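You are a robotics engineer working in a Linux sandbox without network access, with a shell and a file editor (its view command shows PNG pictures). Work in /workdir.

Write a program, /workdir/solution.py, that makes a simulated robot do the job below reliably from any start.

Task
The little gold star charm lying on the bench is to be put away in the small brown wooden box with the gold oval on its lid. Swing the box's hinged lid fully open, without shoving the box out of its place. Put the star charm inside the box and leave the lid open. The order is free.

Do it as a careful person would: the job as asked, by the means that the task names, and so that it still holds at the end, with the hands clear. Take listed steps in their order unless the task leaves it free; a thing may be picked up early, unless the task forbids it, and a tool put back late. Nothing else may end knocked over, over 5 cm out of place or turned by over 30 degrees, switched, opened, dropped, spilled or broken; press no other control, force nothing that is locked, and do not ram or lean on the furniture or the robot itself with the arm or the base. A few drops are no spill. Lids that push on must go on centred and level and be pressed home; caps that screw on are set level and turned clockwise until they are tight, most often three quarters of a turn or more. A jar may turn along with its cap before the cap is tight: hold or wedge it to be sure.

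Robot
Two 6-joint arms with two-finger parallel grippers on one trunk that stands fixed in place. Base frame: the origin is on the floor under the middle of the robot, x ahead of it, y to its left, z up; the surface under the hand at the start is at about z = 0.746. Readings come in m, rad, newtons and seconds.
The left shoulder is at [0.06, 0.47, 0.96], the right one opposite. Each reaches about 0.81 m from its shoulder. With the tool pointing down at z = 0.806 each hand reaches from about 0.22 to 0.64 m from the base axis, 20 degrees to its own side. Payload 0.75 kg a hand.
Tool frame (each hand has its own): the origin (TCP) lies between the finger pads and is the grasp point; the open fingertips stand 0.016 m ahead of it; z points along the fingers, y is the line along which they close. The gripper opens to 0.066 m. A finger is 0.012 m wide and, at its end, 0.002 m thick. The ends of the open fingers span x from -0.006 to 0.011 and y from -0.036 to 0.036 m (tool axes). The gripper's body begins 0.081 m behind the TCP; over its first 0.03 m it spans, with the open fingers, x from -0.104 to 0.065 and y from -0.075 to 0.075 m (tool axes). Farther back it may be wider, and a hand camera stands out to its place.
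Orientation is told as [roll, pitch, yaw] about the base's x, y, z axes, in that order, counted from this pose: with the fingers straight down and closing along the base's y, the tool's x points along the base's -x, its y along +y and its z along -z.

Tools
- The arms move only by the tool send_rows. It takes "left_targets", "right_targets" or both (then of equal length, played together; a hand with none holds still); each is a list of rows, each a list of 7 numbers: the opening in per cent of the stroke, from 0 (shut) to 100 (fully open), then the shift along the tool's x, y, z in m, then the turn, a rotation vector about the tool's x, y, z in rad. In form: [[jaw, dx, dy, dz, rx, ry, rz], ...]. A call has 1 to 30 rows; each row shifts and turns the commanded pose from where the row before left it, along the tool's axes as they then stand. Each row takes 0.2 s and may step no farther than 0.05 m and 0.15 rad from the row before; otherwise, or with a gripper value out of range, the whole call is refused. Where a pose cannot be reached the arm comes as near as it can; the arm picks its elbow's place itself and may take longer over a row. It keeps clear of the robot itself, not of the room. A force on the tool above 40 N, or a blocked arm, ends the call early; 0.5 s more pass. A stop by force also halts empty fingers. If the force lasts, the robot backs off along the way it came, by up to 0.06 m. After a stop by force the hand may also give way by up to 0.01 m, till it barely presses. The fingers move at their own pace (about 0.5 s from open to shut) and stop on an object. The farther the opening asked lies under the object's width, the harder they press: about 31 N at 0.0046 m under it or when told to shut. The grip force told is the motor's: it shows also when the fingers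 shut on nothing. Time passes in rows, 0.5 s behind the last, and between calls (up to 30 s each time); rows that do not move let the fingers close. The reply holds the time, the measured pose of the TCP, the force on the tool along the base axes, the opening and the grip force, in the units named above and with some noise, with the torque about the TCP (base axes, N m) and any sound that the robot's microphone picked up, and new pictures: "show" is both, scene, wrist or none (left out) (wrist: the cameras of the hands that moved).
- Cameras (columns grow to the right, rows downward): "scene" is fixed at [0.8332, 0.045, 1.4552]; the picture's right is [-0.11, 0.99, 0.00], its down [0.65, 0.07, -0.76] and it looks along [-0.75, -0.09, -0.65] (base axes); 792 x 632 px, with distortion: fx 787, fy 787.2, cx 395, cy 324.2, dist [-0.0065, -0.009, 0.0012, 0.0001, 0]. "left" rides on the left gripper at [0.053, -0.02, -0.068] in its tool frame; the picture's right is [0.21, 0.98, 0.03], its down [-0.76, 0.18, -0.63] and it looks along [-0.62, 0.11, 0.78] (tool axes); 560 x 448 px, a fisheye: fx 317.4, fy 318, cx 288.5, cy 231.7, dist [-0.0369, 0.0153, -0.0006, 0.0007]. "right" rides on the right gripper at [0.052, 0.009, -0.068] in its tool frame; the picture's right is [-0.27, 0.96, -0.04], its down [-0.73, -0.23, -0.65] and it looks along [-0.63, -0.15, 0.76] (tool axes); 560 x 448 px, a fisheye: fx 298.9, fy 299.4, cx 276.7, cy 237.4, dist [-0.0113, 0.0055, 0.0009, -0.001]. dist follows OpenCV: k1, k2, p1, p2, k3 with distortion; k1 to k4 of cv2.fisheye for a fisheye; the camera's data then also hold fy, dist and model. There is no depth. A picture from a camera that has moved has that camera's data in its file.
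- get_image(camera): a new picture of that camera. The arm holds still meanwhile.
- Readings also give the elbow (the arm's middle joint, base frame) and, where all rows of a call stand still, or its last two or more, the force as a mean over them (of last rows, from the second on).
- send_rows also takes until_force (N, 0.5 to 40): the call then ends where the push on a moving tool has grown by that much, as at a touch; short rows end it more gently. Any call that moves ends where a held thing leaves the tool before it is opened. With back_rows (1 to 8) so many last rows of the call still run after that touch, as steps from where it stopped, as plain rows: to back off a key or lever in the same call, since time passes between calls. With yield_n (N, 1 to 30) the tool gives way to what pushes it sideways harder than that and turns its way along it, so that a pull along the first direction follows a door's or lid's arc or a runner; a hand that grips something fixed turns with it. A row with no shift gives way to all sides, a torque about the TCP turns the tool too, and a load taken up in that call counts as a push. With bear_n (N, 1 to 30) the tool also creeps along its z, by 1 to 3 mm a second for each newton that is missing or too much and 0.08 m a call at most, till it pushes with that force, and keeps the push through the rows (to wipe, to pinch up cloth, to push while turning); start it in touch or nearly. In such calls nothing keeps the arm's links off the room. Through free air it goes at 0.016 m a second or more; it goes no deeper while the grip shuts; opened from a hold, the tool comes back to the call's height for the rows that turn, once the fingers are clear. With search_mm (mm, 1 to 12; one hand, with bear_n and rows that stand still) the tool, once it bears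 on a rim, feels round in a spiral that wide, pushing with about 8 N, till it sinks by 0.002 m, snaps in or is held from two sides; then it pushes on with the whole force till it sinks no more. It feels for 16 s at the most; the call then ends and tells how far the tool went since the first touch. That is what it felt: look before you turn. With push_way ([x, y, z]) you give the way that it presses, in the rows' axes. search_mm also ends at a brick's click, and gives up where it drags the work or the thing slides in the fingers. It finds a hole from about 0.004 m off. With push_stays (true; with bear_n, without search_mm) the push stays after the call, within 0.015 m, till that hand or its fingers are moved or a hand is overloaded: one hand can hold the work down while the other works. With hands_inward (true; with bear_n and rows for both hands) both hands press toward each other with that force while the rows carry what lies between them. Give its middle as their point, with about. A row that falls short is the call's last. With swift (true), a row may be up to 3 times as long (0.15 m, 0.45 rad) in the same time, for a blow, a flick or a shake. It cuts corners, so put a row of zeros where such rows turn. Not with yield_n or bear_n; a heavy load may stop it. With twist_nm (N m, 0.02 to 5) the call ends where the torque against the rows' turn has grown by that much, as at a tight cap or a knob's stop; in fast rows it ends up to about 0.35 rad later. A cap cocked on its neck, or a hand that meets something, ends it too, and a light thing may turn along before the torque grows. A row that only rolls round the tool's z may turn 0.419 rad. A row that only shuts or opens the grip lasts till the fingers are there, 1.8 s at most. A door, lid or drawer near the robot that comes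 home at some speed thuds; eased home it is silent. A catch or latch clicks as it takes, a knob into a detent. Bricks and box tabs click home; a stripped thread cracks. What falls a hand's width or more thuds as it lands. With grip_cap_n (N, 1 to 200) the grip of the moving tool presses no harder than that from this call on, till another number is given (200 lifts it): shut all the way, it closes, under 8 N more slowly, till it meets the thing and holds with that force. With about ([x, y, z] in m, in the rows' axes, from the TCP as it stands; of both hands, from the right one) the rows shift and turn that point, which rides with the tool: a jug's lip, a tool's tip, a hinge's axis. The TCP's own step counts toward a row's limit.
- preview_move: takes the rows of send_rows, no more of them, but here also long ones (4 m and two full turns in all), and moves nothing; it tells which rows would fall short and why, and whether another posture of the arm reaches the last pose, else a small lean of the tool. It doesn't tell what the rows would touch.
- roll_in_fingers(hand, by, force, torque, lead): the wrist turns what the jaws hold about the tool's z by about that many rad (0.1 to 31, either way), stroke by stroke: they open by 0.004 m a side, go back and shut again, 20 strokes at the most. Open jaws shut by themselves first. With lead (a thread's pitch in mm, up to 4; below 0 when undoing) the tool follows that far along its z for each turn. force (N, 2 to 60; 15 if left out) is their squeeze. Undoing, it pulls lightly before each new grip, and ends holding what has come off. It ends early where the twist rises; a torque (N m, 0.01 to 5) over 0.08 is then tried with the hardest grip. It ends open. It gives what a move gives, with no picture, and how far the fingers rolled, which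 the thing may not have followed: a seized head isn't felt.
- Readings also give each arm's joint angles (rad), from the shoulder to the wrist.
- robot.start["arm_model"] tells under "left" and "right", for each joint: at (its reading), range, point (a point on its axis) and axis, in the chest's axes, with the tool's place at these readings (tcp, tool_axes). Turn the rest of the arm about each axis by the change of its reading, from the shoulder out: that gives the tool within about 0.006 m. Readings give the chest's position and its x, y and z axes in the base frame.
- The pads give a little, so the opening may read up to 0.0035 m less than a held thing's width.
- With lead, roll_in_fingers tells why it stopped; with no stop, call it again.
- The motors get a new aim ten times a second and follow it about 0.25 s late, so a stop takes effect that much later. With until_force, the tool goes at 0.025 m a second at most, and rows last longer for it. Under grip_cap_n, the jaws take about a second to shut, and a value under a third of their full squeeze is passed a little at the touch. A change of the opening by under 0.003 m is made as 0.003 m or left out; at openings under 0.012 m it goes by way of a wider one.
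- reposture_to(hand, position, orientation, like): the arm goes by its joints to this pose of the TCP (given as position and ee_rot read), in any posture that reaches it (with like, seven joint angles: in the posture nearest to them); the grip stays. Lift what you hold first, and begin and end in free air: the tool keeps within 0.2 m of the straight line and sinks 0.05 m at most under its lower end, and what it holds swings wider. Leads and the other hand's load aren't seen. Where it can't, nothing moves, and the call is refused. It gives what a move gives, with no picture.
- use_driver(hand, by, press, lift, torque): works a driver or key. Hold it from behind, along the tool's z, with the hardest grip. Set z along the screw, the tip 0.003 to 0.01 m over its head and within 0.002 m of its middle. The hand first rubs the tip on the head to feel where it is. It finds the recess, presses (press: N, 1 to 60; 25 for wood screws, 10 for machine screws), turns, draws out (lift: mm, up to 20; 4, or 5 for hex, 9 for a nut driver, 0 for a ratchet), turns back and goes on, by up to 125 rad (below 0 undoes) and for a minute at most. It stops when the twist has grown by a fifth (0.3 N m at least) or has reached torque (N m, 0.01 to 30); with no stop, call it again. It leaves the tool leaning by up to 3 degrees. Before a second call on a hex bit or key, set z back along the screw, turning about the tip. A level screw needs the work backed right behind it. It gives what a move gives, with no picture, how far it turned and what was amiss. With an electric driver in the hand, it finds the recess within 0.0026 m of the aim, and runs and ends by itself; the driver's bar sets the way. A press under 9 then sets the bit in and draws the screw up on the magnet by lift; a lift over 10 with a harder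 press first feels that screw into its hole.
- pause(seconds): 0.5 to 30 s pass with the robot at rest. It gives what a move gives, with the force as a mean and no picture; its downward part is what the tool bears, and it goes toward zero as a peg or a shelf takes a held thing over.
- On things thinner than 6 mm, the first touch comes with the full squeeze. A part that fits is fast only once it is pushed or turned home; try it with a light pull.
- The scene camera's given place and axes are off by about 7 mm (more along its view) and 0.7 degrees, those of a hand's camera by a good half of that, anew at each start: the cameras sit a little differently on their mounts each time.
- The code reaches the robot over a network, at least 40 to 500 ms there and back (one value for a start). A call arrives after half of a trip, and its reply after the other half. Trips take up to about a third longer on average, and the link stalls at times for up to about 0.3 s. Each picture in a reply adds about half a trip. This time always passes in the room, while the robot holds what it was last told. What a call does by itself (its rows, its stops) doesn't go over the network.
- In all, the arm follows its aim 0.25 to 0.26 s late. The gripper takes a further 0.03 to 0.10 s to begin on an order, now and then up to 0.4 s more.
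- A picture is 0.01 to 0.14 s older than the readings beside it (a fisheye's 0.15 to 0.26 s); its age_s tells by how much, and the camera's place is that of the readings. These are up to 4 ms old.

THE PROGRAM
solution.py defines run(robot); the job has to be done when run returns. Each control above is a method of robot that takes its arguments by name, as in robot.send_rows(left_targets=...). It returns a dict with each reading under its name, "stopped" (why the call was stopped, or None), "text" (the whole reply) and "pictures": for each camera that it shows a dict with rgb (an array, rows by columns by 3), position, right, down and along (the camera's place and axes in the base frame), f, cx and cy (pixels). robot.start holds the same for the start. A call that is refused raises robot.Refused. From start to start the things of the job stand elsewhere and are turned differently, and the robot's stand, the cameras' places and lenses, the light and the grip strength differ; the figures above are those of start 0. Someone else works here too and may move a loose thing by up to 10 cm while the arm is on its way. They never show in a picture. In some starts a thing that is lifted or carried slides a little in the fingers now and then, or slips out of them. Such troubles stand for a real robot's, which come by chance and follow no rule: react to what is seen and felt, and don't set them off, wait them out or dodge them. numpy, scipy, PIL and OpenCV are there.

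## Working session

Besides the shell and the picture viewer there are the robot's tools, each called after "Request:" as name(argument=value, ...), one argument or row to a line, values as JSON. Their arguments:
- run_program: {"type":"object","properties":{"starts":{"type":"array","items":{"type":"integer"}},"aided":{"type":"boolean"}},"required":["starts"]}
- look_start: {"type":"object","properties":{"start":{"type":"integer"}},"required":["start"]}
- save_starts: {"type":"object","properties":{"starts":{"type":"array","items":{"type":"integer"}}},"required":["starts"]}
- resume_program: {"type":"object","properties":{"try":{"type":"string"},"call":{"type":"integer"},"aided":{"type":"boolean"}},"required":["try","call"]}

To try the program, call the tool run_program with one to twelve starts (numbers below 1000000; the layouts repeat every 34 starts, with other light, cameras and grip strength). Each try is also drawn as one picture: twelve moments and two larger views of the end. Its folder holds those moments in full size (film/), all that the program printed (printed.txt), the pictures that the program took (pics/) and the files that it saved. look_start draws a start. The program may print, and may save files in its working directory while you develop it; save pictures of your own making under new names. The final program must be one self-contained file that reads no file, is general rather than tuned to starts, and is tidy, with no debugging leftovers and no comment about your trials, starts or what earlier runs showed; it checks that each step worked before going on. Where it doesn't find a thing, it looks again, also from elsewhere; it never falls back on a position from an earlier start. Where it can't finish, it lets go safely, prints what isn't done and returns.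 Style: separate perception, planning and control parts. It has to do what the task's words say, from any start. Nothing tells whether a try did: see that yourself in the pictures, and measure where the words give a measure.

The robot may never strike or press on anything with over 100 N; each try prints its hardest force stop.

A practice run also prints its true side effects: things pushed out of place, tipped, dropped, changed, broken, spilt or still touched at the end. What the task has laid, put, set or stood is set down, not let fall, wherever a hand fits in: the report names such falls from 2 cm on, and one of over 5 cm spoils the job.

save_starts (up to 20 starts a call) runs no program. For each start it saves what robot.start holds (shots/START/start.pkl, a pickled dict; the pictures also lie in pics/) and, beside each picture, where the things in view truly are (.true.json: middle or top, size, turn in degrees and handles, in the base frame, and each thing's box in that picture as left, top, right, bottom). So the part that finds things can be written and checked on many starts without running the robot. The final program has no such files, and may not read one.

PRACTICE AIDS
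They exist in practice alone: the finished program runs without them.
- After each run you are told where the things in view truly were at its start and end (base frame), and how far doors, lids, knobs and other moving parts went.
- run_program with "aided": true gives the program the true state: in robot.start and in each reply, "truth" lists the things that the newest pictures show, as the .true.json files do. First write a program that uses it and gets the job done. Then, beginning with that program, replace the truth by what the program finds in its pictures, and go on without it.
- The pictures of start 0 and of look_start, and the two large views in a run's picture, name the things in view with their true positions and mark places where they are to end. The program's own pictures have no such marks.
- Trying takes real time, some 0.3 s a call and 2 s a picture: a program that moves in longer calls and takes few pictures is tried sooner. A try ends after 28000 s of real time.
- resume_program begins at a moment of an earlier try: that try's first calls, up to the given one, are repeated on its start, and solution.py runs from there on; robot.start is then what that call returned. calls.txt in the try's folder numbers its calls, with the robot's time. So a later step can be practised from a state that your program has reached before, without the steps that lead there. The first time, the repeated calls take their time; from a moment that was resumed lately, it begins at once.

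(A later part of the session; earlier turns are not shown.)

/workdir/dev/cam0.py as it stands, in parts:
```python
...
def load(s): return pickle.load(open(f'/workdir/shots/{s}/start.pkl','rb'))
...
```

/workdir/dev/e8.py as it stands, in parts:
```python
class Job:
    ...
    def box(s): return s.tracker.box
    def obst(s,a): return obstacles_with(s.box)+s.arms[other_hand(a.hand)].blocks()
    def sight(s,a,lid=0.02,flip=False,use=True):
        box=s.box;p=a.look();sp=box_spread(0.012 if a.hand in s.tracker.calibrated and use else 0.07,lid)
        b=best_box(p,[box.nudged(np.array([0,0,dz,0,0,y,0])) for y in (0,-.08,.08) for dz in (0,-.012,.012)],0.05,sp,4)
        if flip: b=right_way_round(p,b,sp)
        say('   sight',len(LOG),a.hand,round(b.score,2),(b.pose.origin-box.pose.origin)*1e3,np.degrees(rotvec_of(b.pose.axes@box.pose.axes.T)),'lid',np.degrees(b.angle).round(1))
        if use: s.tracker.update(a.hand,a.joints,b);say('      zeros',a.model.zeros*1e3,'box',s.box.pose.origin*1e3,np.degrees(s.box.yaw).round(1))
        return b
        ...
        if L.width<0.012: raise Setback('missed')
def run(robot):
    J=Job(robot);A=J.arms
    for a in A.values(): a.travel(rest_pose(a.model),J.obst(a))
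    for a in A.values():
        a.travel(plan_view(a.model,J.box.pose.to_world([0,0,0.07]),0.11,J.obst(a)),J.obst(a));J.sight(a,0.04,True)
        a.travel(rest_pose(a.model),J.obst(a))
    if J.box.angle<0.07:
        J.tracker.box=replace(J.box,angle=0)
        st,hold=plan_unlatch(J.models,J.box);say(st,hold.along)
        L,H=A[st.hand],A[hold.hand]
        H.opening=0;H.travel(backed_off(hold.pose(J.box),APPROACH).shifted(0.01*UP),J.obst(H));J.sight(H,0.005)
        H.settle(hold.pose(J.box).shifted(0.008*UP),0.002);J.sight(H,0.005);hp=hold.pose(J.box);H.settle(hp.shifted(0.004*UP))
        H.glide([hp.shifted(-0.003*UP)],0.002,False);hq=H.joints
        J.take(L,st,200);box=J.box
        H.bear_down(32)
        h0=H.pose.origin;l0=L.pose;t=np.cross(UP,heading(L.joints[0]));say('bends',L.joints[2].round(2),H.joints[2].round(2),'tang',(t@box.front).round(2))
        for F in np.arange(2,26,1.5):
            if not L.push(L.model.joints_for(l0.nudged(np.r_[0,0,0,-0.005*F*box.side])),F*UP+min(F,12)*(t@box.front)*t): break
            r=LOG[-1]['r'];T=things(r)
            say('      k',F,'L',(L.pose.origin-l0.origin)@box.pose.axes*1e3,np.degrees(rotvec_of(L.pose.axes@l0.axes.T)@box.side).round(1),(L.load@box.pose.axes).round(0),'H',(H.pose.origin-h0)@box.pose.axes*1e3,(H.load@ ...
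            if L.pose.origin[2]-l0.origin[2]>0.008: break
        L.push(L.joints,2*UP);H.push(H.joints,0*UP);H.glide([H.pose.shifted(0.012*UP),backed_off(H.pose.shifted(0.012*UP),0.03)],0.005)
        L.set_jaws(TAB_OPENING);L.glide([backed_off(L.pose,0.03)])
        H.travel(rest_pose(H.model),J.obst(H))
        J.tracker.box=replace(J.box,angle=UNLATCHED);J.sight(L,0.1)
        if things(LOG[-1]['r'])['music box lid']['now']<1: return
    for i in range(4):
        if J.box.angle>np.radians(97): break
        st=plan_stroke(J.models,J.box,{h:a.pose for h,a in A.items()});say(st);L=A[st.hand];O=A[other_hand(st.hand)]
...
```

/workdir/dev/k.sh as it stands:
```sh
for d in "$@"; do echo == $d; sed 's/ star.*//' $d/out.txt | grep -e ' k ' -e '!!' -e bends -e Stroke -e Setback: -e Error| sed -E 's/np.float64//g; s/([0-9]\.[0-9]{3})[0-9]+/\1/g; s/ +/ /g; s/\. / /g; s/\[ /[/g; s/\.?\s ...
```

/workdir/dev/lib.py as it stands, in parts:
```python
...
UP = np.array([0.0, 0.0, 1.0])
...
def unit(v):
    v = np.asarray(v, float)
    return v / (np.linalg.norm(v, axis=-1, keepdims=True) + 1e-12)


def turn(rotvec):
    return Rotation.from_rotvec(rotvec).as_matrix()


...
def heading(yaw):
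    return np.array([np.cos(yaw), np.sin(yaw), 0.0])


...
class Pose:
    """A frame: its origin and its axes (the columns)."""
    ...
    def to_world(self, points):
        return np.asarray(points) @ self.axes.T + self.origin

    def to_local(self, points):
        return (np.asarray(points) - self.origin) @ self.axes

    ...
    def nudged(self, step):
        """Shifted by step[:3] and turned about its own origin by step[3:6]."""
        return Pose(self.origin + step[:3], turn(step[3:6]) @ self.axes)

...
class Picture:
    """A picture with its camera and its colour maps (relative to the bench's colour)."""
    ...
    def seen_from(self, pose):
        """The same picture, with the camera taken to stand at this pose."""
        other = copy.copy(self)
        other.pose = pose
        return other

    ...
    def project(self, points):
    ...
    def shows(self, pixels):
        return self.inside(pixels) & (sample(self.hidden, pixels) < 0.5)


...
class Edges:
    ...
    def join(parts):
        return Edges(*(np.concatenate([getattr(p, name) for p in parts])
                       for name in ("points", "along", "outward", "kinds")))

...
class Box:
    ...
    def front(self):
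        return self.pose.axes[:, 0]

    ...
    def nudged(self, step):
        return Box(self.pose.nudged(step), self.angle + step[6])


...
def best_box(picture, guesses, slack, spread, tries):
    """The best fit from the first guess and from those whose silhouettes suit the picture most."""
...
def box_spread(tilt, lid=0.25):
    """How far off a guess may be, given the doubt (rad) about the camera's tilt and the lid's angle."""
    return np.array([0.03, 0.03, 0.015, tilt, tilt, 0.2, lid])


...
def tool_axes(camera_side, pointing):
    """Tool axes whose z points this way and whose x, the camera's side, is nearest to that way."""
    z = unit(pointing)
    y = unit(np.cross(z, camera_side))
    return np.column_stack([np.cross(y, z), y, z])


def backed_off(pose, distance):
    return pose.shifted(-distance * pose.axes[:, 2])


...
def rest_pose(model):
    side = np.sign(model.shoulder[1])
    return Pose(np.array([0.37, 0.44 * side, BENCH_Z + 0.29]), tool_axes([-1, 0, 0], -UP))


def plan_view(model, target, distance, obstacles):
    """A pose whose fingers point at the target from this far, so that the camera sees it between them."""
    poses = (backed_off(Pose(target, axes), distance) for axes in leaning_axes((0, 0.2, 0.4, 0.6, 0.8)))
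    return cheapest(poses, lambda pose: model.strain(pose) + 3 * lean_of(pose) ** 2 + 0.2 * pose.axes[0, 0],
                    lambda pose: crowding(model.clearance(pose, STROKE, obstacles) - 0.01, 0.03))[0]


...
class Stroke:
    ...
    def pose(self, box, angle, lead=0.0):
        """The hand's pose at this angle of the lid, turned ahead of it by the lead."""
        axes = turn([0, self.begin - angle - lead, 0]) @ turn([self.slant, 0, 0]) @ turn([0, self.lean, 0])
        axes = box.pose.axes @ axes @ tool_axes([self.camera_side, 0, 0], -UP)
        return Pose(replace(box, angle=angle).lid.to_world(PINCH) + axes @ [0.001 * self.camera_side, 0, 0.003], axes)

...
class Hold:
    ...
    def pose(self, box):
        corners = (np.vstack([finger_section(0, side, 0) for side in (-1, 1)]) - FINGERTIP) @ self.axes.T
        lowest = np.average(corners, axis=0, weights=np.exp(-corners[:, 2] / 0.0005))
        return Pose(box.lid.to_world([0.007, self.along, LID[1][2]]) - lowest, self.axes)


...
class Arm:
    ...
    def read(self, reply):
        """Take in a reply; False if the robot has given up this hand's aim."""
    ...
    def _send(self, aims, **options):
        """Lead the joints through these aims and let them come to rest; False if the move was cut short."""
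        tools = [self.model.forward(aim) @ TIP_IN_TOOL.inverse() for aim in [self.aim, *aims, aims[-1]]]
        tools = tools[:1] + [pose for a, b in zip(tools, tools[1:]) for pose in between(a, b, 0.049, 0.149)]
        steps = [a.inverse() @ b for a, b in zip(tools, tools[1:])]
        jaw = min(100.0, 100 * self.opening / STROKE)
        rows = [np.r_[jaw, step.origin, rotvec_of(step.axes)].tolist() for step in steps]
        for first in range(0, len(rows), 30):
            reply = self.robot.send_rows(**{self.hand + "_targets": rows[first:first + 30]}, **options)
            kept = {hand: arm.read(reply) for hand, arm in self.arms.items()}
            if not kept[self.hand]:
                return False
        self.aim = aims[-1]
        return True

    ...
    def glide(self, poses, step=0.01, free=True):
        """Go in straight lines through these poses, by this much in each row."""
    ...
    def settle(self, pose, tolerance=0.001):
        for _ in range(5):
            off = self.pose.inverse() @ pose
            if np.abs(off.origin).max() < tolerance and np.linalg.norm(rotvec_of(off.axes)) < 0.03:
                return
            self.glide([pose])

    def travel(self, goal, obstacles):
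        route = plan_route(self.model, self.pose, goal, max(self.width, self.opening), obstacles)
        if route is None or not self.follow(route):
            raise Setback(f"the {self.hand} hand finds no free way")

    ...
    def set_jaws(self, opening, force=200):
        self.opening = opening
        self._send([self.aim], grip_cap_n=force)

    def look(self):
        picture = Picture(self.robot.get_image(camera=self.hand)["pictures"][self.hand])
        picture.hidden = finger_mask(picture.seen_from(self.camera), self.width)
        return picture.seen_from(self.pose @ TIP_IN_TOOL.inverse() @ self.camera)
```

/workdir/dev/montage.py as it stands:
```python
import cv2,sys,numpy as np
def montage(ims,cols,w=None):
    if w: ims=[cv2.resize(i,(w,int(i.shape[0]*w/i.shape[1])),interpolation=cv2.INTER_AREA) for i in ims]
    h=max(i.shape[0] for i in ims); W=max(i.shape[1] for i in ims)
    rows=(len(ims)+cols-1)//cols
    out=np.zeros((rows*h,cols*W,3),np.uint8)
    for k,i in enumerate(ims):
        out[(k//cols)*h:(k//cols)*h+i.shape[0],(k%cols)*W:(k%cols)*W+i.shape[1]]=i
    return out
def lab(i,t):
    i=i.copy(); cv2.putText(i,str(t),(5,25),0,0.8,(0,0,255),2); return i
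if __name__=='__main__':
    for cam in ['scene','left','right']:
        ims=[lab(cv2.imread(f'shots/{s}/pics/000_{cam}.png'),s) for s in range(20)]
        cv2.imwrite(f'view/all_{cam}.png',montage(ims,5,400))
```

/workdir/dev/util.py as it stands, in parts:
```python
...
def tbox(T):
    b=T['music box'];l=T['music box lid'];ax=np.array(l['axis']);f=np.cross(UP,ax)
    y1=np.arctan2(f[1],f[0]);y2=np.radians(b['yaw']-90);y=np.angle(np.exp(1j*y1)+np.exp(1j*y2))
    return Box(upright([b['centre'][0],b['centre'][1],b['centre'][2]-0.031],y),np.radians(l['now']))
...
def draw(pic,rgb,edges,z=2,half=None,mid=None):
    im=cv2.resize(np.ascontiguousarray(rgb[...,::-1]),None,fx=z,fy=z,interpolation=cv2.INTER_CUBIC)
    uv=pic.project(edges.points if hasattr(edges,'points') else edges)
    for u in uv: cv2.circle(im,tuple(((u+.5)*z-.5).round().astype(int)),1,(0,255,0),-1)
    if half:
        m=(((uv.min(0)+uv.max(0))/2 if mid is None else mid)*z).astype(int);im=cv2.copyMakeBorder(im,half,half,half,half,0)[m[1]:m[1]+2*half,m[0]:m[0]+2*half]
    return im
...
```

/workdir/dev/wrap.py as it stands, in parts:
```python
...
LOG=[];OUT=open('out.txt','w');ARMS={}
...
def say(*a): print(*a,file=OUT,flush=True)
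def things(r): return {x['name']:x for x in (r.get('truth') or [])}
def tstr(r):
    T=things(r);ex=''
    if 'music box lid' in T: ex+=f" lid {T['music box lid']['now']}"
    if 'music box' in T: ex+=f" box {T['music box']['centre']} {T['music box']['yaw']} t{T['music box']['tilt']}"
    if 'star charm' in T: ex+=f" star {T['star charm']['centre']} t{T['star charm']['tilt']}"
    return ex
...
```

Request:
run_program(
  starts=[1,2,15,19],
  aided=true,
)

```text
start 1: the program ran to its end; ended at 92 s after 46 calls; force stops 0; side effects: none; picture: runs/013_start1/film.png
truly, at the start (base frame, m): music box lid middle [0.329, 0.004, 0.822], turned to -0.0 degrees (shut 0.0, open 100.0); star charm middle [0.398, -0.161, 0.757], turned 63.0 degrees; music box middle [0.329, 0.004, 0.785], turned 98.0 degrees; music box crank middle [0.388, 0.03, 0.784], turned to 0.5 degrees (shut 0.0, open 360.0); nail drill bit middle [0.364, 0.264, 0.766], turned to 0.0 degrees (shut 0.0, open 360.0); ring middle [0.463, 0.177, 0.761], turned -68.0 degrees; bangle middle [0.5, 0.131, 0.763], turned -68.0 degrees; ring dish middle [0.494, 0.147, 0.76], turned -68.0 degrees; ring middle [0.497, 0.191, 0.762], turned -68.0 degrees; felt cleaning pad middle [0.505, 0.252, 0.768]; nail drill switch middle [0.384, 0.354, 0.784], slid to 0.0 (shut 0.0, open 0.008); make-up brush middle [0.51, 0.031, 0.764], turned 4.0 degrees; nail drill middle [0.383, 0.35, 0.767], turned -102.0 degrees; make-up brush middle [0.513, 0.002, 0.764], turned 4.0 degrees; nail polish cap middle [0.523, 0.341, 0.809], turned -64.0 degrees; brush washer key middle [0.477, -0.147, 0.782], slid to -0.0 (shut 0.0, open 0.002)
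truly, at the end (base frame, m): music box lid middle [0.33, 0.004, 0.822], turned to -0.0 degrees (shut 0.0, open 100.0); star charm middle [0.398, -0.161, 0.757], turned 63.0 degrees; music box middle [0.33, 0.003, 0.785], turned 97.0 degrees; music box crank middle [0.389, 0.028, 0.784], turned to 0.9 degrees (shut 0.0, open 360.0); make-up brush middle [0.51, 0.031, 0.764], turned 4.0 degrees; make-up brush middle [0.513, 0.002, 0.764], turned 4.0 degrees; bangle middle [0.5, 0.131, 0.763], turned -68.0 degrees; make-up brush middle [0.52, -0.041, 0.764], turned 8.0 degrees; ring dish middle [0.494, 0.147, 0.76], turned -68.0 degrees; ring middle [0.463, 0.177, 0.761], turned -68.0 degrees; brush washer key middle [0.477, -0.147, 0.782], slid to -0.0 (shut 0.0, open 0.002); ring middle [0.497, 0.191, 0.762], turned -68.0 degrees; brush washer mat middle [0.543, -0.128, 0.788], turned to -0.0 degrees (shut 0.0, open 360.0); brush washer middle [0.529, -0.132, 0.793], turned -74.0 degrees; ultrasonic cleaner key middle [0.627, 0.015, 0.788], slid to -0.0 (shut 0.0, open 0.002); bag sealer arm middle [0.4, -0.53, 0.821], turned to -0.0 degrees (shut 0.0, open 18.0)
truly, parts that move: music box lid turns from 0 (shut) to 100 (open) degrees: -0 at the start, -0 to -0 on the way, -0 at the end; music box crank turns from 0 (shut) to 360 (open) degrees: 0.5 at the start, 0.5 to 0.9 on the way, 0.9 at the end; nail drill bit turns from 0 (shut) to 360 (open) degrees: 0 at the start, 0 to 0 on the way, 0 at the end; nail drill switch slides from 0 (shut) to 8 (open) mm: 0 at the start, 0 to 0 on the way, 0 at the end; brush washer key slides from 0 (shut) to 2 (open) mm: -0 at the start, -0 to -0 on the way, -0 at the end; bag sealer arm turns from 0 (shut) to 18 (open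) degrees: -0 at the start, -0 to -0 on the way, -0 at the end; brush washer mat turns from 0 (shut) to 360 (open) degrees: -0 at the start, -0 to -0 on the way, -0 at the end; ultrasonic cleaner key slides from 0 (shut) to 2 (open) mm: -0 at the start, -0 to -0 on the way, -0 at the end

start 2: the program ran to its end; ended at 104 s after 40 calls; force stops 0; side effects: none; picture: runs/013_start2/film.png
truly, at the start (base frame, m): music box lid middle [0.349, -0.005, 0.819], turned to -0.0 degrees (shut 0.0, open 100.0); star charm middle [0.335, -0.085, 0.754], turned -44.0 degrees; music box middle [0.349, -0.004, 0.782], turned -38.0 degrees; music box crank middle [0.324, -0.064, 0.781], turned to 0.5 degrees (shut 0.0, open 360.0); brush washer key middle [0.503, -0.152, 0.779], slid to -0.0 (shut 0.0, open 0.002); ring middle [0.506, 0.121, 0.758], turned -90.0 degrees; nail drill bit middle [0.493, 0.186, 0.763], turned to 0.0 degrees (shut 0.0, open 360.0); bangle middle [0.524, 0.062, 0.76], turned -90.0 degrees; ring dish middle [0.524, 0.08, 0.757], turned -90.0 degrees; nail drill switch middle [0.481, 0.277, 0.781], slid to 0.0 (shut 0.0, open 0.008); ring middle [0.544, 0.12, 0.759], turned -90.0 degrees; make-up brush middle [0.517, -0.087, 0.761], turned -5.0 degrees; nail drill middle [0.481, 0.273, 0.764], turned -83.0 degrees; make-up brush middle [0.52, -0.057, 0.761], turned -5.0 degrees; brush washer mat middle [0.565, -0.18, 0.785], turned to -0.0 degrees (shut 0.0, open 360.0); make-up brush middle [0.522, -0.027, 0.761], turned -5.0 degrees
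truly, at the end (base frame, m): music box lid middle [0.352, -0.004, 0.819], turned to -0.0 degrees (shut 0.0, open 100.0); star charm middle [0.335, -0.085, 0.754], turned -44.0 degrees; music box middle [0.352, -0.004, 0.782], turned -37.0 degrees; music box crank middle [0.329, -0.064, 0.78], turned to 6.2 degrees (shut 0.0, open 360.0); brush washer key middle [0.503, -0.152, 0.779], slid to -0.0 (shut 0.0, open 0.002); make-up brush middle [0.52, -0.057, 0.761], turned -5.0 degrees; make-up brush middle [0.517, -0.087, 0.761], turned -5.0 degrees; make-up brush middle [0.522, -0.027, 0.761], turned -5.0 degrees; bangle middle [0.524, 0.062, 0.76], turned -90.0 degrees; ring dish middle [0.524, 0.08, 0.757], turned -90.0 degrees; ring middle [0.506, 0.121, 0.758], turned -90.0 degrees; brush washer middle [0.552, -0.174, 0.79], turned -114.0 degrees; gel brush middle [0.572, 0.439, 0.831], turned -95.0 degrees; gel brush middle [0.57, 0.412, 0.831], turned -95.0 degrees; ring middle [0.544, 0.12, 0.759], turned -90.0 degrees; nail drill bit middle [0.493, 0.186, 0.763], turned to 0.0 degrees (shut 0.0, open 360.0)
truly, parts that move: music box lid turns from 0 (shut) to 100 (open) degrees: -0 at the start, -0 to 0.1 on the way, -0 at the end; music box crank turns from 0 (shut) to 360 (open) degrees: 0.5 at the start, 0.5 to 6.2 on the way, 6.2 at the end; brush washer key slides from 0 (shut) to 2 (open) mm: -0 at the start, -0 to -0 on the way, -0 at the end; nail drill bit turns from 0 (shut) to 360 (open) degrees: 0 at the start, 0 to 0 on the way, 0 at the end; nail drill switch slides from 0 (shut) to 8 (open) mm: 0 at the start, 0 to 0 on the way, 0 at the end; brush washer mat turns from 0 (shut) to 360 (open) degrees: -0 at the start, -0 to -0 on the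 way, -0 at the end; bag sealer arm turns from 0 (shut) to 18 (open) degrees: -0 at the start, -0 to -0 on the way, -0 at the end

start 15: the program ran to its end; ended at 97 s after 46 calls; force stops 0; side effects: none; picture: runs/013_start15/film.png
truly, at the start (base frame, m): music box lid middle [0.402, -0.022, 0.827], turned to -0.0 degrees (shut 0.0, open 100.0); star charm middle [0.338, -0.234, 0.762], turned 143.0 degrees; music box middle [0.402, -0.022, 0.79], turned 7.0 degrees; music box crank middle [0.426, -0.082, 0.789], turned to 0.5 degrees (shut 0.0, open 360.0); nail drill bit middle [0.386, 0.26, 0.771], turned to 0.0 degrees (shut 0.0, open 360.0); water jug middle [0.549, -0.292, 0.822], turned -75.0 degrees; brush washer key middle [0.485, -0.165, 0.787], slid to -0.0 (shut 0.0, open 0.002); brush washer mat middle [0.547, -0.137, 0.793], turned to -0.0 degrees (shut 0.0, open 360.0); brush washer middle [0.534, -0.143, 0.798], turned -66.0 degrees; bangle middle [0.561, 0.104, 0.768], turned -93.0 degrees; ring middle [0.547, 0.163, 0.767], turned -93.0 degrees; nail drill switch middle [0.444, 0.331, 0.789], slid to 0.0 (shut 0.0, open 0.008); bag sealer arm middle [0.452, -0.542, 0.826], turned to -0.0 degrees (shut 0.0, open 18.0); ring dish middle [0.562, 0.122, 0.766], turned -93.0 degrees; nail drill middle [0.442, 0.328, 0.772], turned -130.0 degrees; ring middle [0.582, 0.162, 0.767], turned -93.0 degrees
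truly, at the end (base frame, m): music box lid middle [0.404, -0.022, 0.827], turned to -0.0 degrees (shut 0.0, open 100.0); star charm middle [0.338, -0.234, 0.762], turned 143.0 degrees; music box middle [0.404, -0.022, 0.79], turned 6.0 degrees; music box crank middle [0.427, -0.082, 0.787], turned to 9.5 degrees (shut 0.0, open 360.0); brush washer key middle [0.485, -0.165, 0.787], slid to -0.0 (shut 0.0, open 0.002); brush washer mat middle [0.547, -0.137, 0.793], turned to -0.0 degrees (shut 0.0, open 360.0); brush washer middle [0.534, -0.143, 0.798], turned -66.0 degrees; make-up brush middle [0.578, -0.043, 0.769], turned 3.0 degrees; make-up brush middle [0.577, -0.013, 0.769], turned 3.0 degrees; make-up brush middle [0.575, 0.017, 0.769], turned 3.0 degrees; water jug middle [0.549, -0.292, 0.822], turned -75.0 degrees; bangle middle [0.561, 0.104, 0.768], turned -93.0 degrees; ring dish middle [0.562, 0.122, 0.766], turned -93.0 degrees; gel brush middle [0.565, 0.458, 0.839], turned -87.0 degrees; gel brush middle [0.564, 0.485, 0.839], turned -87.0 degrees; ultrasonic cleaner key middle [0.692, -0.003, 0.793], slid to -0.0 (shut 0.0, open 0.002)
truly, parts that move: music box lid turns from 0 (shut) to 100 (open) degrees: -0 at the start, -0 to 0.2 on the way, -0 at the end; music box crank turns from 0 (shut) to 360 (open) degrees: 0.5 at the start, 0.5 to 9.5 on the way, 9.5 at the end; nail drill bit turns from 0 (shut) to 360 (open) degrees: 0 at the start, 0 to 0 on the way, 0 at the end; brush washer key slides from 0 (shut) to 2 (open) mm: -0 at the start, -0 to -0 on the way, -0 at the end; brush washer mat turns from 0 (shut) to 360 (open) degrees: -0 at the start, -0 to -0 on the way, -0 at the end; nail drill switch slides from 0 (shut) to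 8 (open) mm: 0 at the start, 0 to 0 on the way, 0 at the end; bag sealer arm turns from 0 (shut) to 18 (open) degrees: -0 at the start, -0 to -0 on the way, -0 at the end; ultrasonic cleaner key slides from 0 (shut) to 2 (open) mm: -0 at the start, -0 to -0 on the way, -0 at the end

start 19: the program ran to its end; ended at 99 s after 53 calls; force stops 0; side effects: none; picture: runs/013_start19/film.png
truly, at the start (base frame, m): music box lid middle [0.307, 0.155, 0.819], turned to -0.0 degrees (shut 0.0, open 100.0); star charm middle [0.266, 0.054, 0.755], turned 93.0 degrees; music box middle [0.307, 0.155, 0.783], turned -166.0 degrees; nail drill switch middle [0.443, 0.357, 0.781], slid to 0.0 (shut 0.0, open 0.008); nail drill middle [0.446, 0.354, 0.764], turned -45.0 degrees; music box crank middle [0.275, 0.211, 0.781], turned to 0.5 degrees (shut 0.0, open 360.0); gel brush middle [0.571, 0.469, 0.831], turned -90.0 degrees; loose nail tip middle [0.448, 0.476, 0.754], turned 47.0 degrees; gel brush middle [0.571, 0.496, 0.831], turned -90.0 degrees; nail drill bit middle [0.508, 0.292, 0.763], turned to 0.0 degrees (shut 0.0, open 360.0); nail polish cap middle [0.596, 0.372, 0.807], turned -88.0 degrees; nail polish cap middle [0.596, 0.408, 0.807], turned -115.0 degrees; brush washer key middle [0.493, -0.132, 0.779], slid to -0.0 (shut 0.0, open 0.002); loose nail tip middle [0.519, 0.453, 0.754], turned -70.0 degrees; gel brush pot middle [0.571, 0.483, 0.794], turned -90.0 degrees; nail polish cap middle [0.616, 0.31, 0.807], turned -56.0 degrees
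truly, at the end (base frame, m): 
truly, parts that move: music box lid turns from 0 (shut) to 100 (open) degrees: -0 at the start, -0 to 0.1 on the way, -0 at the end; nail drill switch slides from 0 (shut) to 8 (open) mm: 0 at the start, 0 to 0 on the way, 0 at the end; music box crank turns from 0 (shut) to 360 (open) degrees: 0.5 at the start, 0.5 to 5.6 on the way, 5.6 at the end; nail drill bit turns from 0 (shut) to 360 (open) degrees: 0 at the start, 0 to 0 on the way, 0 at the end; brush washer key slides from 0 (shut) to 2 (open) mm: -0 at the start, -0 to -0 on the way, -0 at the end
```

```bash
cd /workdir && bash dev/k.sh runs/013_start{1,2,15,19}
```

```text
== runs/013_start1
Stroke(hand='left', camera_side=-1, slant=-0.15, lean=(0.325), begin=0.0, end=(0.122)) -0.02
bends 0.71 1.51 tang 0.84
 k 2.0 L [0.2 0.2 0] -0.2 [9 -16 -2] H [0.1 -0 -0] [-1 3 31] -0.0 0
 k 3.5 L [0.3 0.3 0] -0.6 [13 -27 -3] H [0.1 -0 -0] [-0 2 30] -0.0 0
 k 5.0 L [0.4 0.4 0] -0.9 [7 -17 -7] H [0.1 -0 -0] [-1 3 31] -0.0 0
 k 6.5 L [0.3 0.4 0.1] -1.3 [13 -29 -6] H [0.2 -0.1 0] [-1 3 30] 0.0 0
 k 8.0 L [0.4 0.5 0.1] -1.6 [11 -30 -10] H [0.2 -0.1 0] [-1 3 30] 0.0 0
 k 9.5 L [0.5 0.6 0.2] -1.9 [12 -33 -8] H [0.2 -0.1 0] [-0 3 30] 0.0 0
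 k 11.0 L [1.2 0.5 0.1] -2.2 [6 -24 -11] H [0.3 0.2 -0.2] [-0 3 29] 0.0 0
 !! 38 stopped in row 2 (left hand): the held thing left the tool; the commanded pose is now the measured one 
== runs/013_start2
Stroke(hand='right', camera_side=1, slant=-0.15, lean=(0.325), begin=0.0, end=(0.122)) -0.02
bends 1.52 1.56 tang 0.05
 k 2.0 L [0.2 -0 0.1] -0.1 [4 1 -5] H [0 -0 0.1] [-2 -4 30] 0.1 0
 k 3.5 L [-0.4 0.3 1.6] -0.3 [15 1 -10] H [-0.8 0.3 0.1] [-4 -8 32] 0.1 1
 k 5.0 L [-1.2 0.3 3.5] -0.6 [16 2 -10] H [-1.5 0.8 0.2] [-5 -8 33] 0.1 2
 k 6.5 L [-2 0.6 5.8] -1.0 [16 2 -12] H [-2.3 1.1 0.3] [-7 -9 32] 0.1 3
 k 8.0 L [-3 0.5 7.9] -1.1 [15 2 -12] H [-3.8 1.7 0.4] [-7 -9 33] 0.1 5
 k 9.5 L [-4 0.9 9.8] -1.3 [16 3 -12] H [-4.6 2.1 0.7] [-7 -8 34] 0.1 6
== runs/013_start15
Stroke(hand='right', camera_side=-1, slant=0, lean=(0.325), begin=0.0, end=(0.122)) -0.02
bends 1.27 1.42 tang -0.8
 k 2.0 L [0 0 0.2] -0.1 [0 -4 -7] H [0 0 0.1] [1 1 34] 0.0 0
 k 3.5 L [0.1 0 0.3] -0.8 [6 -16 -11] H [0.1 -0 0.1] [2 -1 35] 0.1 0
 k 5.0 L [0.2 -0.2 0.7] -0.9 [7 -19 -14] H [0.1 0 0.1] [3 0 34] 0.1 0
 k 6.5 L [0.3 -0.1 1.6] -1.3 [7 -20 -14] H [0 0 0.2] [1 2 35] 0.2 1
 k 8.0 L [0.3 0.3 3.4] -1.8 [5 -18 -14] H [-0.2 0.6 0.4] [2 3 35] 0.1 2
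 k 9.5 L [0.1 0.9 5] -2.2 [6 -22 -15] H [-0.3 0.9 0.4] [1 3 36] 0.1 3
 k 11.0 L [-0.1 1.2 6.3] -2.5 [5 -22 -16] H [-0.4 1 0.5] [2 2 34] 0.1 3
 k 12.5 L [-0.3 2.4 8.8] -2.7 [6 -22 -15] H [-0.8 1.6 0.5] [1 2 34] 0.1 5
== runs/013_start19
Stroke(hand='left', camera_side=-1, slant=0.15, lean=(0.45), begin=0.0, end=(0.122)) 0
bends 2.11 0.68 tang 0.7
 k 2.0 L [0.3 0 0] -0.4 [1 8 -8] H [0.1 0.1 -0] [5 -4 33] 0.1 0
 k 3.5 L [0.3 -0.1 -0.1] -0.8 [3 7 -6] H [0.1 -0 -0] [7 -4 32] -0.0 0
 k 5.0 L [0.6 -0.1 -0.1] -1.4 [4 9 -8] H [0.1 -0 -0] [4 -3 33] 0.0 0
 k 6.5 L [0.5 -0.4 0.2] -1.7 [2 9 -11] H [0.1 -0 0] [3 -5 33] 0.1 0
 k 8.0 L [0.7 -0.7 0.4] -2.2 [2 9 -12] H [0.1 -0.1 0] [4 -4 32] 0.1 0
 k 9.5 L [0.9 -0.9 0.4] -2.8 [2 10 -12] H [0.1 -0.1 0] [5 -4 32] 0.1 0
 k 11.0 L [0.9 -1.4 0.7] -3.0 [1 8 -13] H [0.1 -0.2 0] [4 -4 33] 0.0 1
 k 12.5 L [1.1 -1.6 0.7] -3.4 [2 10 -16] H [-0.1 -0.4 0.1] [5 -4 33] 0.0 1
 k 14.0 L [1.3 -2.2 1.2] -3.6 [3 11 -16] H [-0.2 -0.5 0.1] [3 -3 33] 0.0 1
 k 15.5 L [1.7 -2.9 1.8] -4.4 [6 11 -15] H [-0.3 -0.7 0.1] [3 -3 33] 0.0 1
 k 17.0 L [1.7 -3.1 2.1] -4.7 [5 9 -18] H [-0.5 -0.8 0.1] [2 -3 34] 0.1 1
 k 18.5 L [1.7 -3.2 2.1] -4.7 [5 8 -17] H [-0.5 -0.8 0.1] [1 -3 33] 0.1 1
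 k 20.0 L [1.6 -4 2.7] -5.6 [7 10 -19] H [-0.7 -1 0] [1 -2 36] 0.1 2
 k 21.5 L [1.4 -4.2 2.9] -5.6 [6 9 -19] H [-0.7 -1.1 0.1] [1 -2 36] 0.1 2
 k 23.0 L [1.3 -4.2 3.8] -5.9 [7 10 -20] H [-1 -1.1 0.1] [1 -2 36] 0.1 2
 k 24.5 L [1.4 -4.4 3.7] -6.5 [9 8 -18] H [-1.1 -1.2 0.1] [2 -3 35] 0.0 2
```

```bash
cd /workdir/dev && cat > crank.py <<'E'
from util import *
ims=[]
def cyl(p0,p1,r):
    p0,p1=np.array(p0),np.array(p1);a=unit(p1-p0);u=unit(np.cross(a,[.1,.2,1]));v=np.cross(a,u)
    t=np.linspace(0,2*np.pi,12,endpoint=False)[:,None];c=r*(np.cos(t)*u+np.sin(t)*v);return np.vstack([p0+c,p1+c])
for run in ['012_start3','013_start2','013_start19','013_start15','011_start3','008_start10']:
    D=pickle.load(open(f'../runs/{run}/log.pkl','rb'));tb=tbox(things(D['start']))
    for i,e in enumerate(D['log'][:30]):
        if e['call']=='get_image' and 'cam' in e:
            d=e['r']['pictures'][e['h']];p=Picture(d).seen_from(Pose(*e['cam']));p.hidden=e['hidden'].astype(np.float32)
            c=tb.pose.to_world([0.055,0.01,0.03])
            if tb.pose.to_local(p.pose.origin)[0]<0.05 or not p.shows(p.project(c[None]))[0]: continue
            b=best_box(p,[tb.nudged(np.array([0,0,dz,0,0,y,0])) for y in (0,-.08,.08) for dz in (0,-.012,.012)],0.05,box_spread(0.07,0.005),4)
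            if b.score<.75: continue
            pts=np.vstack([cyl([.0425,0,.03],[.057,0,.03],.002),cyl([.059,.02,.03],[.077,.02,.03],.005)])
            im=draw(p,d['rgb'],b.pose.to_world(pts),5,200,p.project(b.pose.to_world([.06,.01,.035])))
            ims.append(lab(im,f'{run} {i+1}'))
print(len(ims));cv2.imwrite('../view/a.png',montage(ims[:12],4))
E
python crank.py
```

```text
12
```

View /workdir/view/a.png

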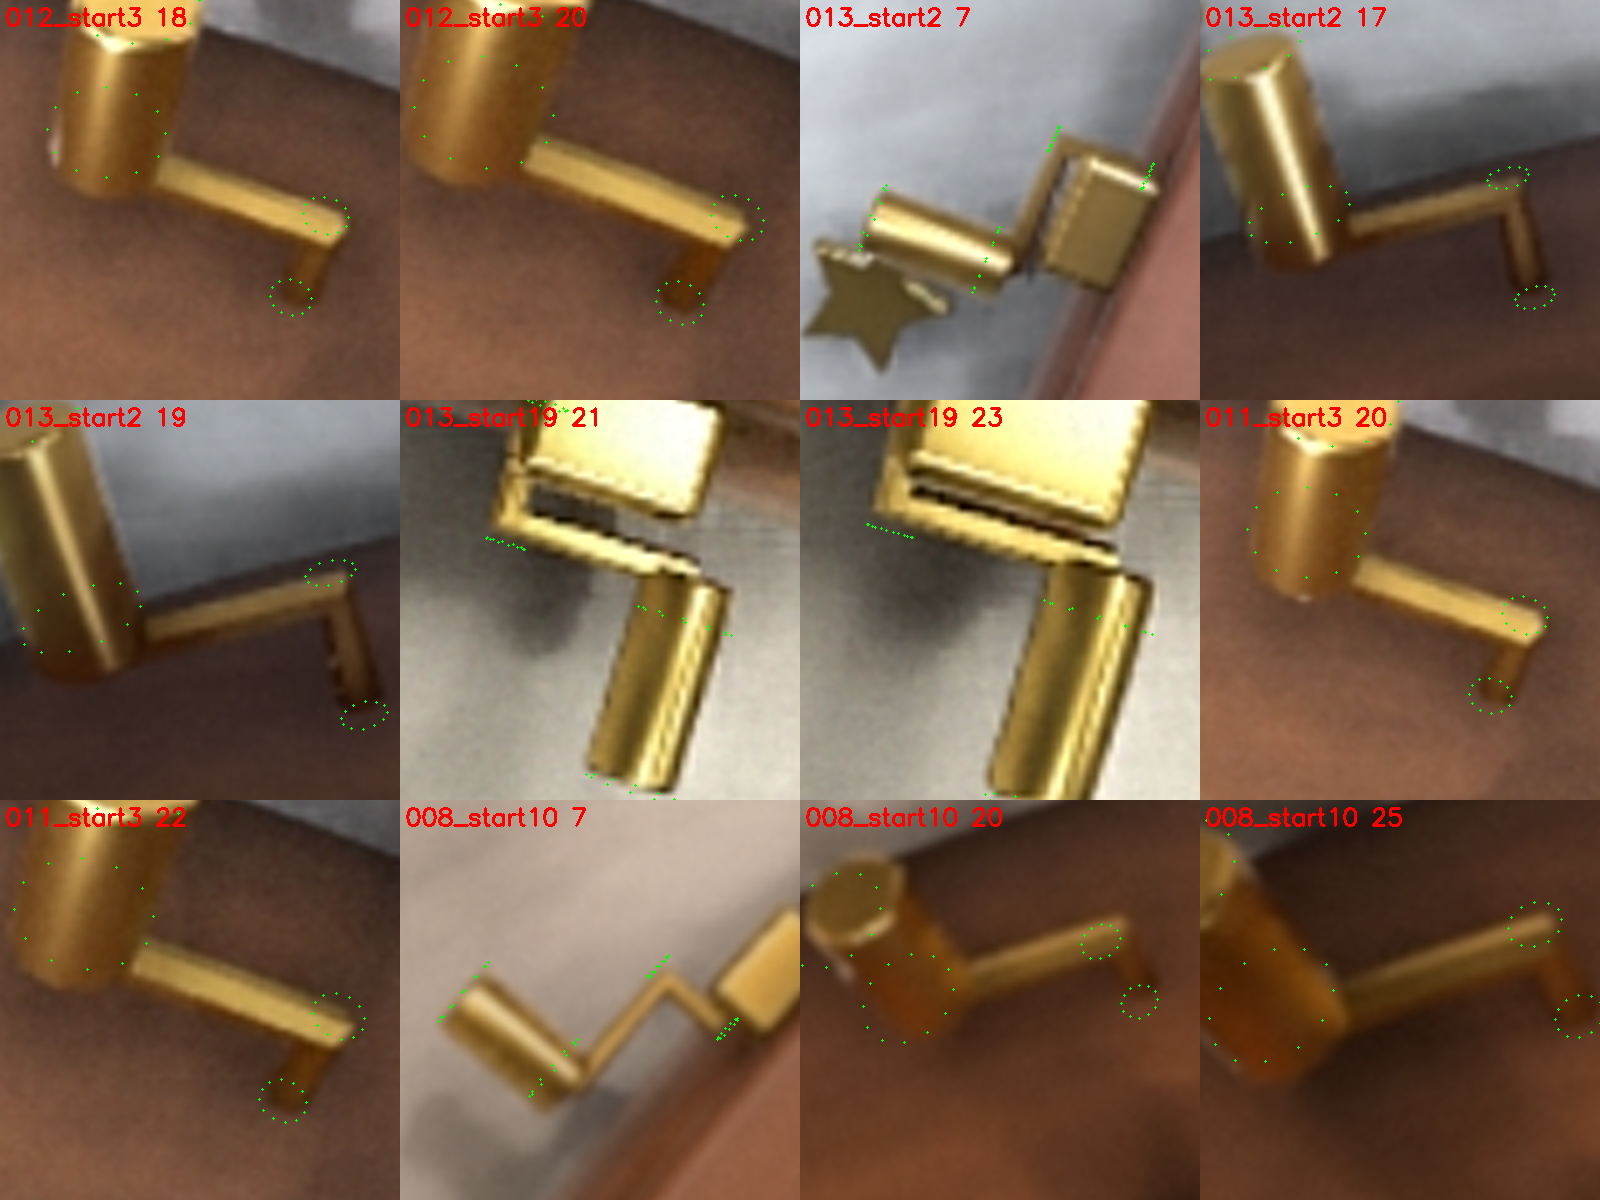

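```bash
cd /workdir && python - <<'E'
e=open('dev/e8.py').read()
e=e[:e.index('def run(robot)')]
open('dev/jb.py','w').write(e)
open('dev/e9.py','w').write('''
def run(robot):
    J=Job(robot);A=J.arms
    for a in A.values(): a.travel(rest_pose(a.model),J.obst(a))
    L=A['left' if J.box.front[1]>0 else 'right']
    L.travel(plan_view(L.model,J.box.pose.to_world([0,0,0.07]),0.11,J.obst(L)),J.obst(L));J.sight(L,0.04,True)
    ax=turn([0,0.36,0])@tool_axes([1,0,0],-UP)
    def deep(d): return J.box.pose@Pose(np.array([0.0455,0,0.066-d])+ax@[0.005,0,0],ax)
    L.opening=0.03;L.travel(deep(-0.03),J.obst(L));J.sight(L,0.005);L.settle(deep(-0.012));J.sight(L,0.005);L.settle(deep(-0.008))
    for d in (0.003,0.012,0.022,0.032,0.042):
        L.glide([deep(d)],0.004);L.set_jaws(0);say(' k depth',d,J.box.pose.to_local(L.pose.origin)*1e3,L.width,tstr(LOG[-1]['r']));L.look();L.set_jaws(0.03)
    L.glide([deep(-0.04)])
    for s,yaw in ((-1,0),(-1,0.1),(-1,0.2)):
        out=heading(s*np.pi/4+yaw);ax=tool_axes(out,-UP*np.cos(.55)-out*np.sin(.55))
        g=lambda:J.box.pose@Pose(np.array([0.0425,s*0.06,0.05])-0.012*out+ax@[0.005,0,0],ax)
        L.opening=0.05;L.travel(backed_off(g(),0.05),J.obst(L));J.sight(L,0.005);L.settle(backed_off(g(),0.025));L.glide([g()],0.005)
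        for f in (6,200):
            L.set_jaws(0,f);L.look();say(' k corner',yaw,f,L.width,LOG[-2]['r'][L.hand+'_grasp_force'],tstr(LOG[-1]['r']))
        L.read(robot.pause(seconds=3));say(' k later',L.width)
        L.set_jaws(0.05);L.glide([backed_off(L.pose,0.05)])
''')
E
cat dev/lib.py dev/jb.py dev/e9.py dev/wrap.py > solution.py
```

```text
(no output)
```

Request:
run_program(
  starts=[3,2],
  aided=true,
)

```text
start 3: the program ran to its end; ended at 114 s after 72 calls; force stops 0; side effects: music box crank was changed; picture: runs/014_start3/film.png
truly, at the start (base frame, m): music box lid middle [0.303, 0.152, 0.822], turned to -0.0 degrees (shut 0.0, open 100.0); star charm middle [0.348, -0.269, 0.757], turned 166.0 degrees; music box middle [0.303, 0.152, 0.785], turned 179.0 degrees; music box crank middle [0.287, 0.214, 0.784], turned to 0.5 degrees (shut 0.0, open 360.0); brush washer key middle [0.46, -0.222, 0.782], slid to -0.0 (shut 0.0, open 0.002); nail drill switch middle [0.454, 0.29, 0.784], slid to 0.0 (shut 0.0, open 0.008); nail drill middle [0.456, 0.287, 0.767], turned -52.0 degrees; nail polish cap middle [0.554, 0.239, 0.809], turned -56.0 degrees; brush washer mat middle [0.528, -0.227, 0.788], turned to -0.0 degrees (shut 0.0, open 360.0); brush washer middle [0.514, -0.226, 0.793], turned -94.0 degrees; gel brush middle [0.579, 0.373, 0.834], turned -94.0 degrees; make-up brush middle [0.537, -0.097, 0.764], turned -4.0 degrees; make-up brush middle [0.54, -0.056, 0.764], turned 9.0 degrees; make-up brush middle [0.535, -0.127, 0.764], turned -4.0 degrees; bangle middle [0.545, 0.033, 0.763], turned -85.0 degrees; nail drill bit middle [0.511, 0.218, 0.765], turned to 0.0 degrees (shut 0.0, open 360.0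)
truly, at the end (base frame, m): music box lid middle [0.274, 0.128, 0.822], turned to -0.0 degrees (shut 0.0, open 100.0); star charm middle [0.348, -0.269, 0.757], turned 166.0 degrees; music box middle [0.274, 0.128, 0.785], turned 177.0 degrees; music box crank middle [0.277, 0.19, 0.767], turned to 90.2 degrees (shut 0.0, open 360.0); nail drill middle [0.456, 0.287, 0.767], turned -52.0 degrees; ring middle [0.523, 0.089, 0.761], turned -85.0 degrees; felt cleaning pad middle [0.564, 0.152, 0.767]; ring middle [0.559, 0.092, 0.762], turned -85.0 degrees; ring dish middle [0.544, 0.05, 0.76], turned -85.0 degrees; bangle middle [0.545, 0.033, 0.763], turned -85.0 degrees; bag sealer arm middle [0.351, -0.608, 0.821], turned to -0.0 degrees (shut 0.0, open 18.0); water jug middle [0.501, -0.374, 0.817], turned -114.0 degrees; tin of wax middle [0.547, -0.454, 0.771], turned -94.0 degrees; make-up brush middle [0.54, -0.056, 0.764], turned 9.0 degrees; tin of wax middle [0.542, -0.529, 0.771], turned -94.0 degrees; packing board middle [0.273, -0.6, 0.766], turned -94.0 degrees
truly, parts that move: music box lid turns from 0 (shut) to 100 (open) degrees: -0 at the start, -0 to -0 on the way, -0 at the end; music box crank turns from 0 (shut) to 360 (open) degrees: 0.5 at the start, 0.5 to 90.4 on the way, 90.2 at the end; brush washer key slides from 0 (shut) to 2 (open) mm: -0 at the start, -0 to -0 on the way, -0 at the end; nail drill switch slides from 0 (shut) to 8 (open) mm: 0 at the start, 0 to 0 on the way, 0 at the end; brush washer mat turns from 0 (shut) to 360 (open) degrees: -0 at the start, -0 to -0 on the way, -0 at the end; nail drill bit turns from 0 (shut) to 360 (open) degrees: 0 at the start, 0 to 0 on the way, 0 at the end; bag sealer arm turns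 from 0 (shut) to 18 (open) degrees: -0 at the start, -0 to -0 on the way, -0 at the end

start 2: the program ran to its end; ended at 147 s after 74 calls; force stops 0; side effects: music box crank was changed; picture: runs/014_start2/film.png
truly, at the start (base frame, m): music box lid middle [0.349, -0.005, 0.819], turned to -0.0 degrees (shut 0.0, open 100.0); star charm middle [0.335, -0.085, 0.754], turned -44.0 degrees; music box middle [0.349, -0.004, 0.782], turned -38.0 degrees; music box crank middle [0.324, -0.064, 0.781], turned to 0.5 degrees (shut 0.0, open 360.0); brush washer key middle [0.503, -0.152, 0.779], slid to -0.0 (shut 0.0, open 0.002); ring middle [0.506, 0.121, 0.758], turned -90.0 degrees; nail drill bit middle [0.493, 0.186, 0.763], turned to 0.0 degrees (shut 0.0, open 360.0); bangle middle [0.524, 0.062, 0.76], turned -90.0 degrees; ring dish middle [0.524, 0.08, 0.757], turned -90.0 degrees; nail drill switch middle [0.481, 0.277, 0.781], slid to 0.0 (shut 0.0, open 0.008); ring middle [0.544, 0.12, 0.759], turned -90.0 degrees; make-up brush middle [0.517, -0.087, 0.761], turned -5.0 degrees; nail drill middle [0.481, 0.273, 0.764], turned -83.0 degrees; make-up brush middle [0.52, -0.057, 0.761], turned -5.0 degrees; brush washer mat middle [0.565, -0.18, 0.785], turned to -0.0 degrees (shut 0.0, open 360.0); make-up brush middle [0.522, -0.027, 0.761], turned -5.0 degrees
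truly, at the end (base frame, m): music box lid middle [0.387, 0.0, 0.819], turned to -0.0 degrees (shut 0.0, open 100.0); star charm middle [0.275, -0.081, 0.754], turned -45.0 degrees; music box middle [0.388, 0.0, 0.782], turned -43.0 degrees; music box crank middle [0.346, -0.046, 0.764], turned to 85.5 degrees (shut 0.0, open 360.0); bangle middle [0.524, 0.062, 0.76], turned -90.0 degrees; ring middle [0.506, 0.121, 0.758], turned -90.0 degrees; ring dish middle [0.524, 0.08, 0.757], turned -90.0 degrees; make-up brush middle [0.52, -0.057, 0.761], turned -5.0 degrees; make-up brush middle [0.526, -0.03, 0.761], turned -2.0 degrees; make-up brush middle [0.517, -0.087, 0.761], turned -5.0 degrees; nail drill bit middle [0.493, 0.186, 0.763], turned to 0.0 degrees (shut 0.0, open 360.0); gel brush middle [0.572, 0.439, 0.831], turned -95.0 degrees; ring middle [0.544, 0.12, 0.759], turned -90.0 degrees; loose nail tip middle [0.482, 0.413, 0.754], turned 30.0 degrees; emery board middle [0.49, 0.512, 0.753], turned -92.0 degrees; gel brush pot middle [0.571, 0.425, 0.794], turned -95.0 degrees
truly, parts that move: music box lid turns from 0 (shut) to 100 (open) degrees: -0 at the start, -0 to -0 on the way, -0 at the end; music box crank turns from 0 (shut) to 360 (open) degrees: 0.5 at the start, 0.5 to 85.9 on the way, 85.5 at the end; brush washer key slides from 0 (shut) to 2 (open) mm: -0 at the start, -0 to -0 on the way, -0 at the end; nail drill bit turns from 0 (shut) to 360 (open) degrees: 0 at the start, 0 to 0 on the way, 0 at the end; nail drill switch slides from 0 (shut) to 8 (open) mm: 0 at the start, 0 to 0 on the way, 0 at the end; brush washer mat turns from 0 (shut) to 360 (open) degrees: -0 at the start, -0 to -0 on the way, -0 at the end; bag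 sealer arm turns from 0 (shut) to 18 (open) degrees: -0 at the start, -0 to -0 on the way, -0 at the end; ultrasonic cleaner key slides from 0 (shut) to 2 (open) mm: -0 at the start, -0 to -0 on the way, -0 at the end
```

```bash
cd /workdir && bash dev/k.sh runs/014_start{3,2}
```

```text
== runs/014_start3
 k depth 0.003 [50.1 1.9 60.4] 0.015 lid -0.0 box [0.302, 0.152, 0.785] -180.0 t0
 k depth 0.012 [50.1 0.1 51.4] 0.013 lid -0.0 box [0.303, 0.152, 0.785] 179.0 t0
 k depth 0.022 [50.2 0.5 43] 0.011 lid -0.0 box [0.303, 0.152, 0.785] 179.0 t0
 k depth 0.032 [49.8 0.4 33] 0.009 lid -0.0 box [0.303, 0.152, 0.785] 179.0 t0
 k depth 0.042 [49.6 0.7 20.3] 0.007 lid -0.0 box [0.303, 0.152, 0.785] 179.0 t0
 k corner 0 6 0.0 0.1 lid -0.0 box [0.294, 0.145, 0.785] 178.0 t0
 k corner 0 200 0.0 0.1 lid -0.0 box [0.294, 0.145, 0.785] 178.0 t0
 k later 0.0
 k corner 0.1 6 0.0 21.8 lid -0.0 box [0.284, 0.137, 0.785] 178.0 t0
 k corner 0.1 200 0.0 22.1 lid -0.0 box [0.284, 0.137, 0.785] 178.0 t0
 k later 0.0
 k corner 0.2 6 0.0 25.5 lid -0.0 box [0.274, 0.128, 0.785] 177.0 t0
 k corner 0.2 200 0.0 25.5 lid -0.0 box [0.274, 0.128, 0.785] 177.0 t0
 k later 0.0
== runs/014_start2
 k depth 0.003 [51.8 0.9 61.3] 0.015 lid -0.0 box [0.349, -0.005, 0.782] -38.0 t0
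 k depth 0.012 [47.8 -1.6 53.2] 0.013 lid -0.0 box [0.349, -0.003, 0.782] -39.0 t0
 k depth 0.022 [49.5 0.4 42.3] 0.011 lid 0.0 box [0.35, -0.004, 0.782] -38.0 t0
 k depth 0.032 [50.3 -0.9 33.7] 0.009 lid -0.0 box [0.35, -0.003, 0.782] -39.0 t0
 k depth 0.042 [49 -0.2 24] 0.007 lid -0.0 box [0.35, -0.003, 0.782] -38.0 t0
 k corner 0 6 0.0 6.4 lid -0.0 box [0.363, -0.002, 0.782] -39.0 t0
 k corner 0 200 0.0 6.1 lid -0.0 box [0.363, -0.002, 0.782] -39.0 t0
 k later 0.0
 k corner 0.1 6 0.0 20.6 lid -0.0 box [0.376, -0.001, 0.782] -42.0 t0
 k corner 0.1 200 0.0 20.7 lid -0.0 box [0.376, -0.001, 0.782] -42.0 t0
 k later 0.0
 k corner 0.2 6 0.0 9.5 lid -0.0 box [0.388, 0.0, 0.782] -43.0 t0
 k corner 0.2 200 0.0 9.7 lid -0.0 box [0.388, 0.0, 0.782] -43.0 t0
 k later 0.0
```

```bash
cd /workdir/dev && python - <<'E'
from util import *
for run in ['014_start3','014_start2','012_start3','013_start15','013_start19','008_start10','005_start8','006_start15','006_start19']:
    D=pickle.load(open(f'../runs/{run}/log.pkl','rb'));last=0.5;out=[];ls=None
    for i,e in enumerate(D['log']):
        T=things(e['r'])
        if 'music box crank' in T and abs(T['music box crank']['now']-last)>1.0: last=T['music box crank']['now'];out.append(f"{i+1}:{e.get('tag','')[:8]}:{last}")
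        if run.startswith('014') and e.get('tag','').startswith('set_jaws') and e['kw'].get(e['h']+'_targets')[0][0]==0: out.append(f"[{i+1} w{e['r'][e['h']+'_width']*1e3:.1f} g{e['r'][e['h']+'_grasp_force']}]")
        if 'star charm' in T:
            c=T['star charm']['centre']
            if ls and np.linalg.norm(np.subtract(c,ls))>.003: out.append(f"STAR {i+1} {e.get('tag')} {c}")
            ls=c
    print(run,' '.join(out))
E
```

```text
014_start3 [14 w15.3 g33.1] [18 w13.6 g32.7] [22 w11.7 g32.8] 26:set_jaws:20.4 [26 w9.5 g33.1] 29:glide:41.6 30:set_jaws:90.4 [30 w7.0 g33.0] [40 w0.0 g0.1] [42 w0.0 g0.1] [52 w0.0 g21.8] [54 w0.0 g22.1] [66 w0.0 g25.5] [68 w0.0 g25.5]
014_start2 [14 w15.4 g32.9] STAR 17 glide [0.275, -0.081, 0.754] 18:set_jaws:2.5 [18 w13.9 g33.5] [22 w11.0 g33.4] 26:set_jaws:19.9 [26 w9.3 g33.0] 29:glide:38.2 30:set_jaws:85.9 [30 w7.5 g32.8] [42 w0.0 g6.4] [44 w0.0 g6.1] [56 w0.0 g20.6] [58 w0.0 g20.7] [68 w0.0 g9.5] [70 w0.0 g9.7]
012_start3 39:set_jaws:4.4 52:glide:87.5
013_start15 43:set_jaws:9.5
013_start19 50:set_jaws:5.6
008_start10 54:push:10.3
005_start8 
006_start15 
006_start19 
```

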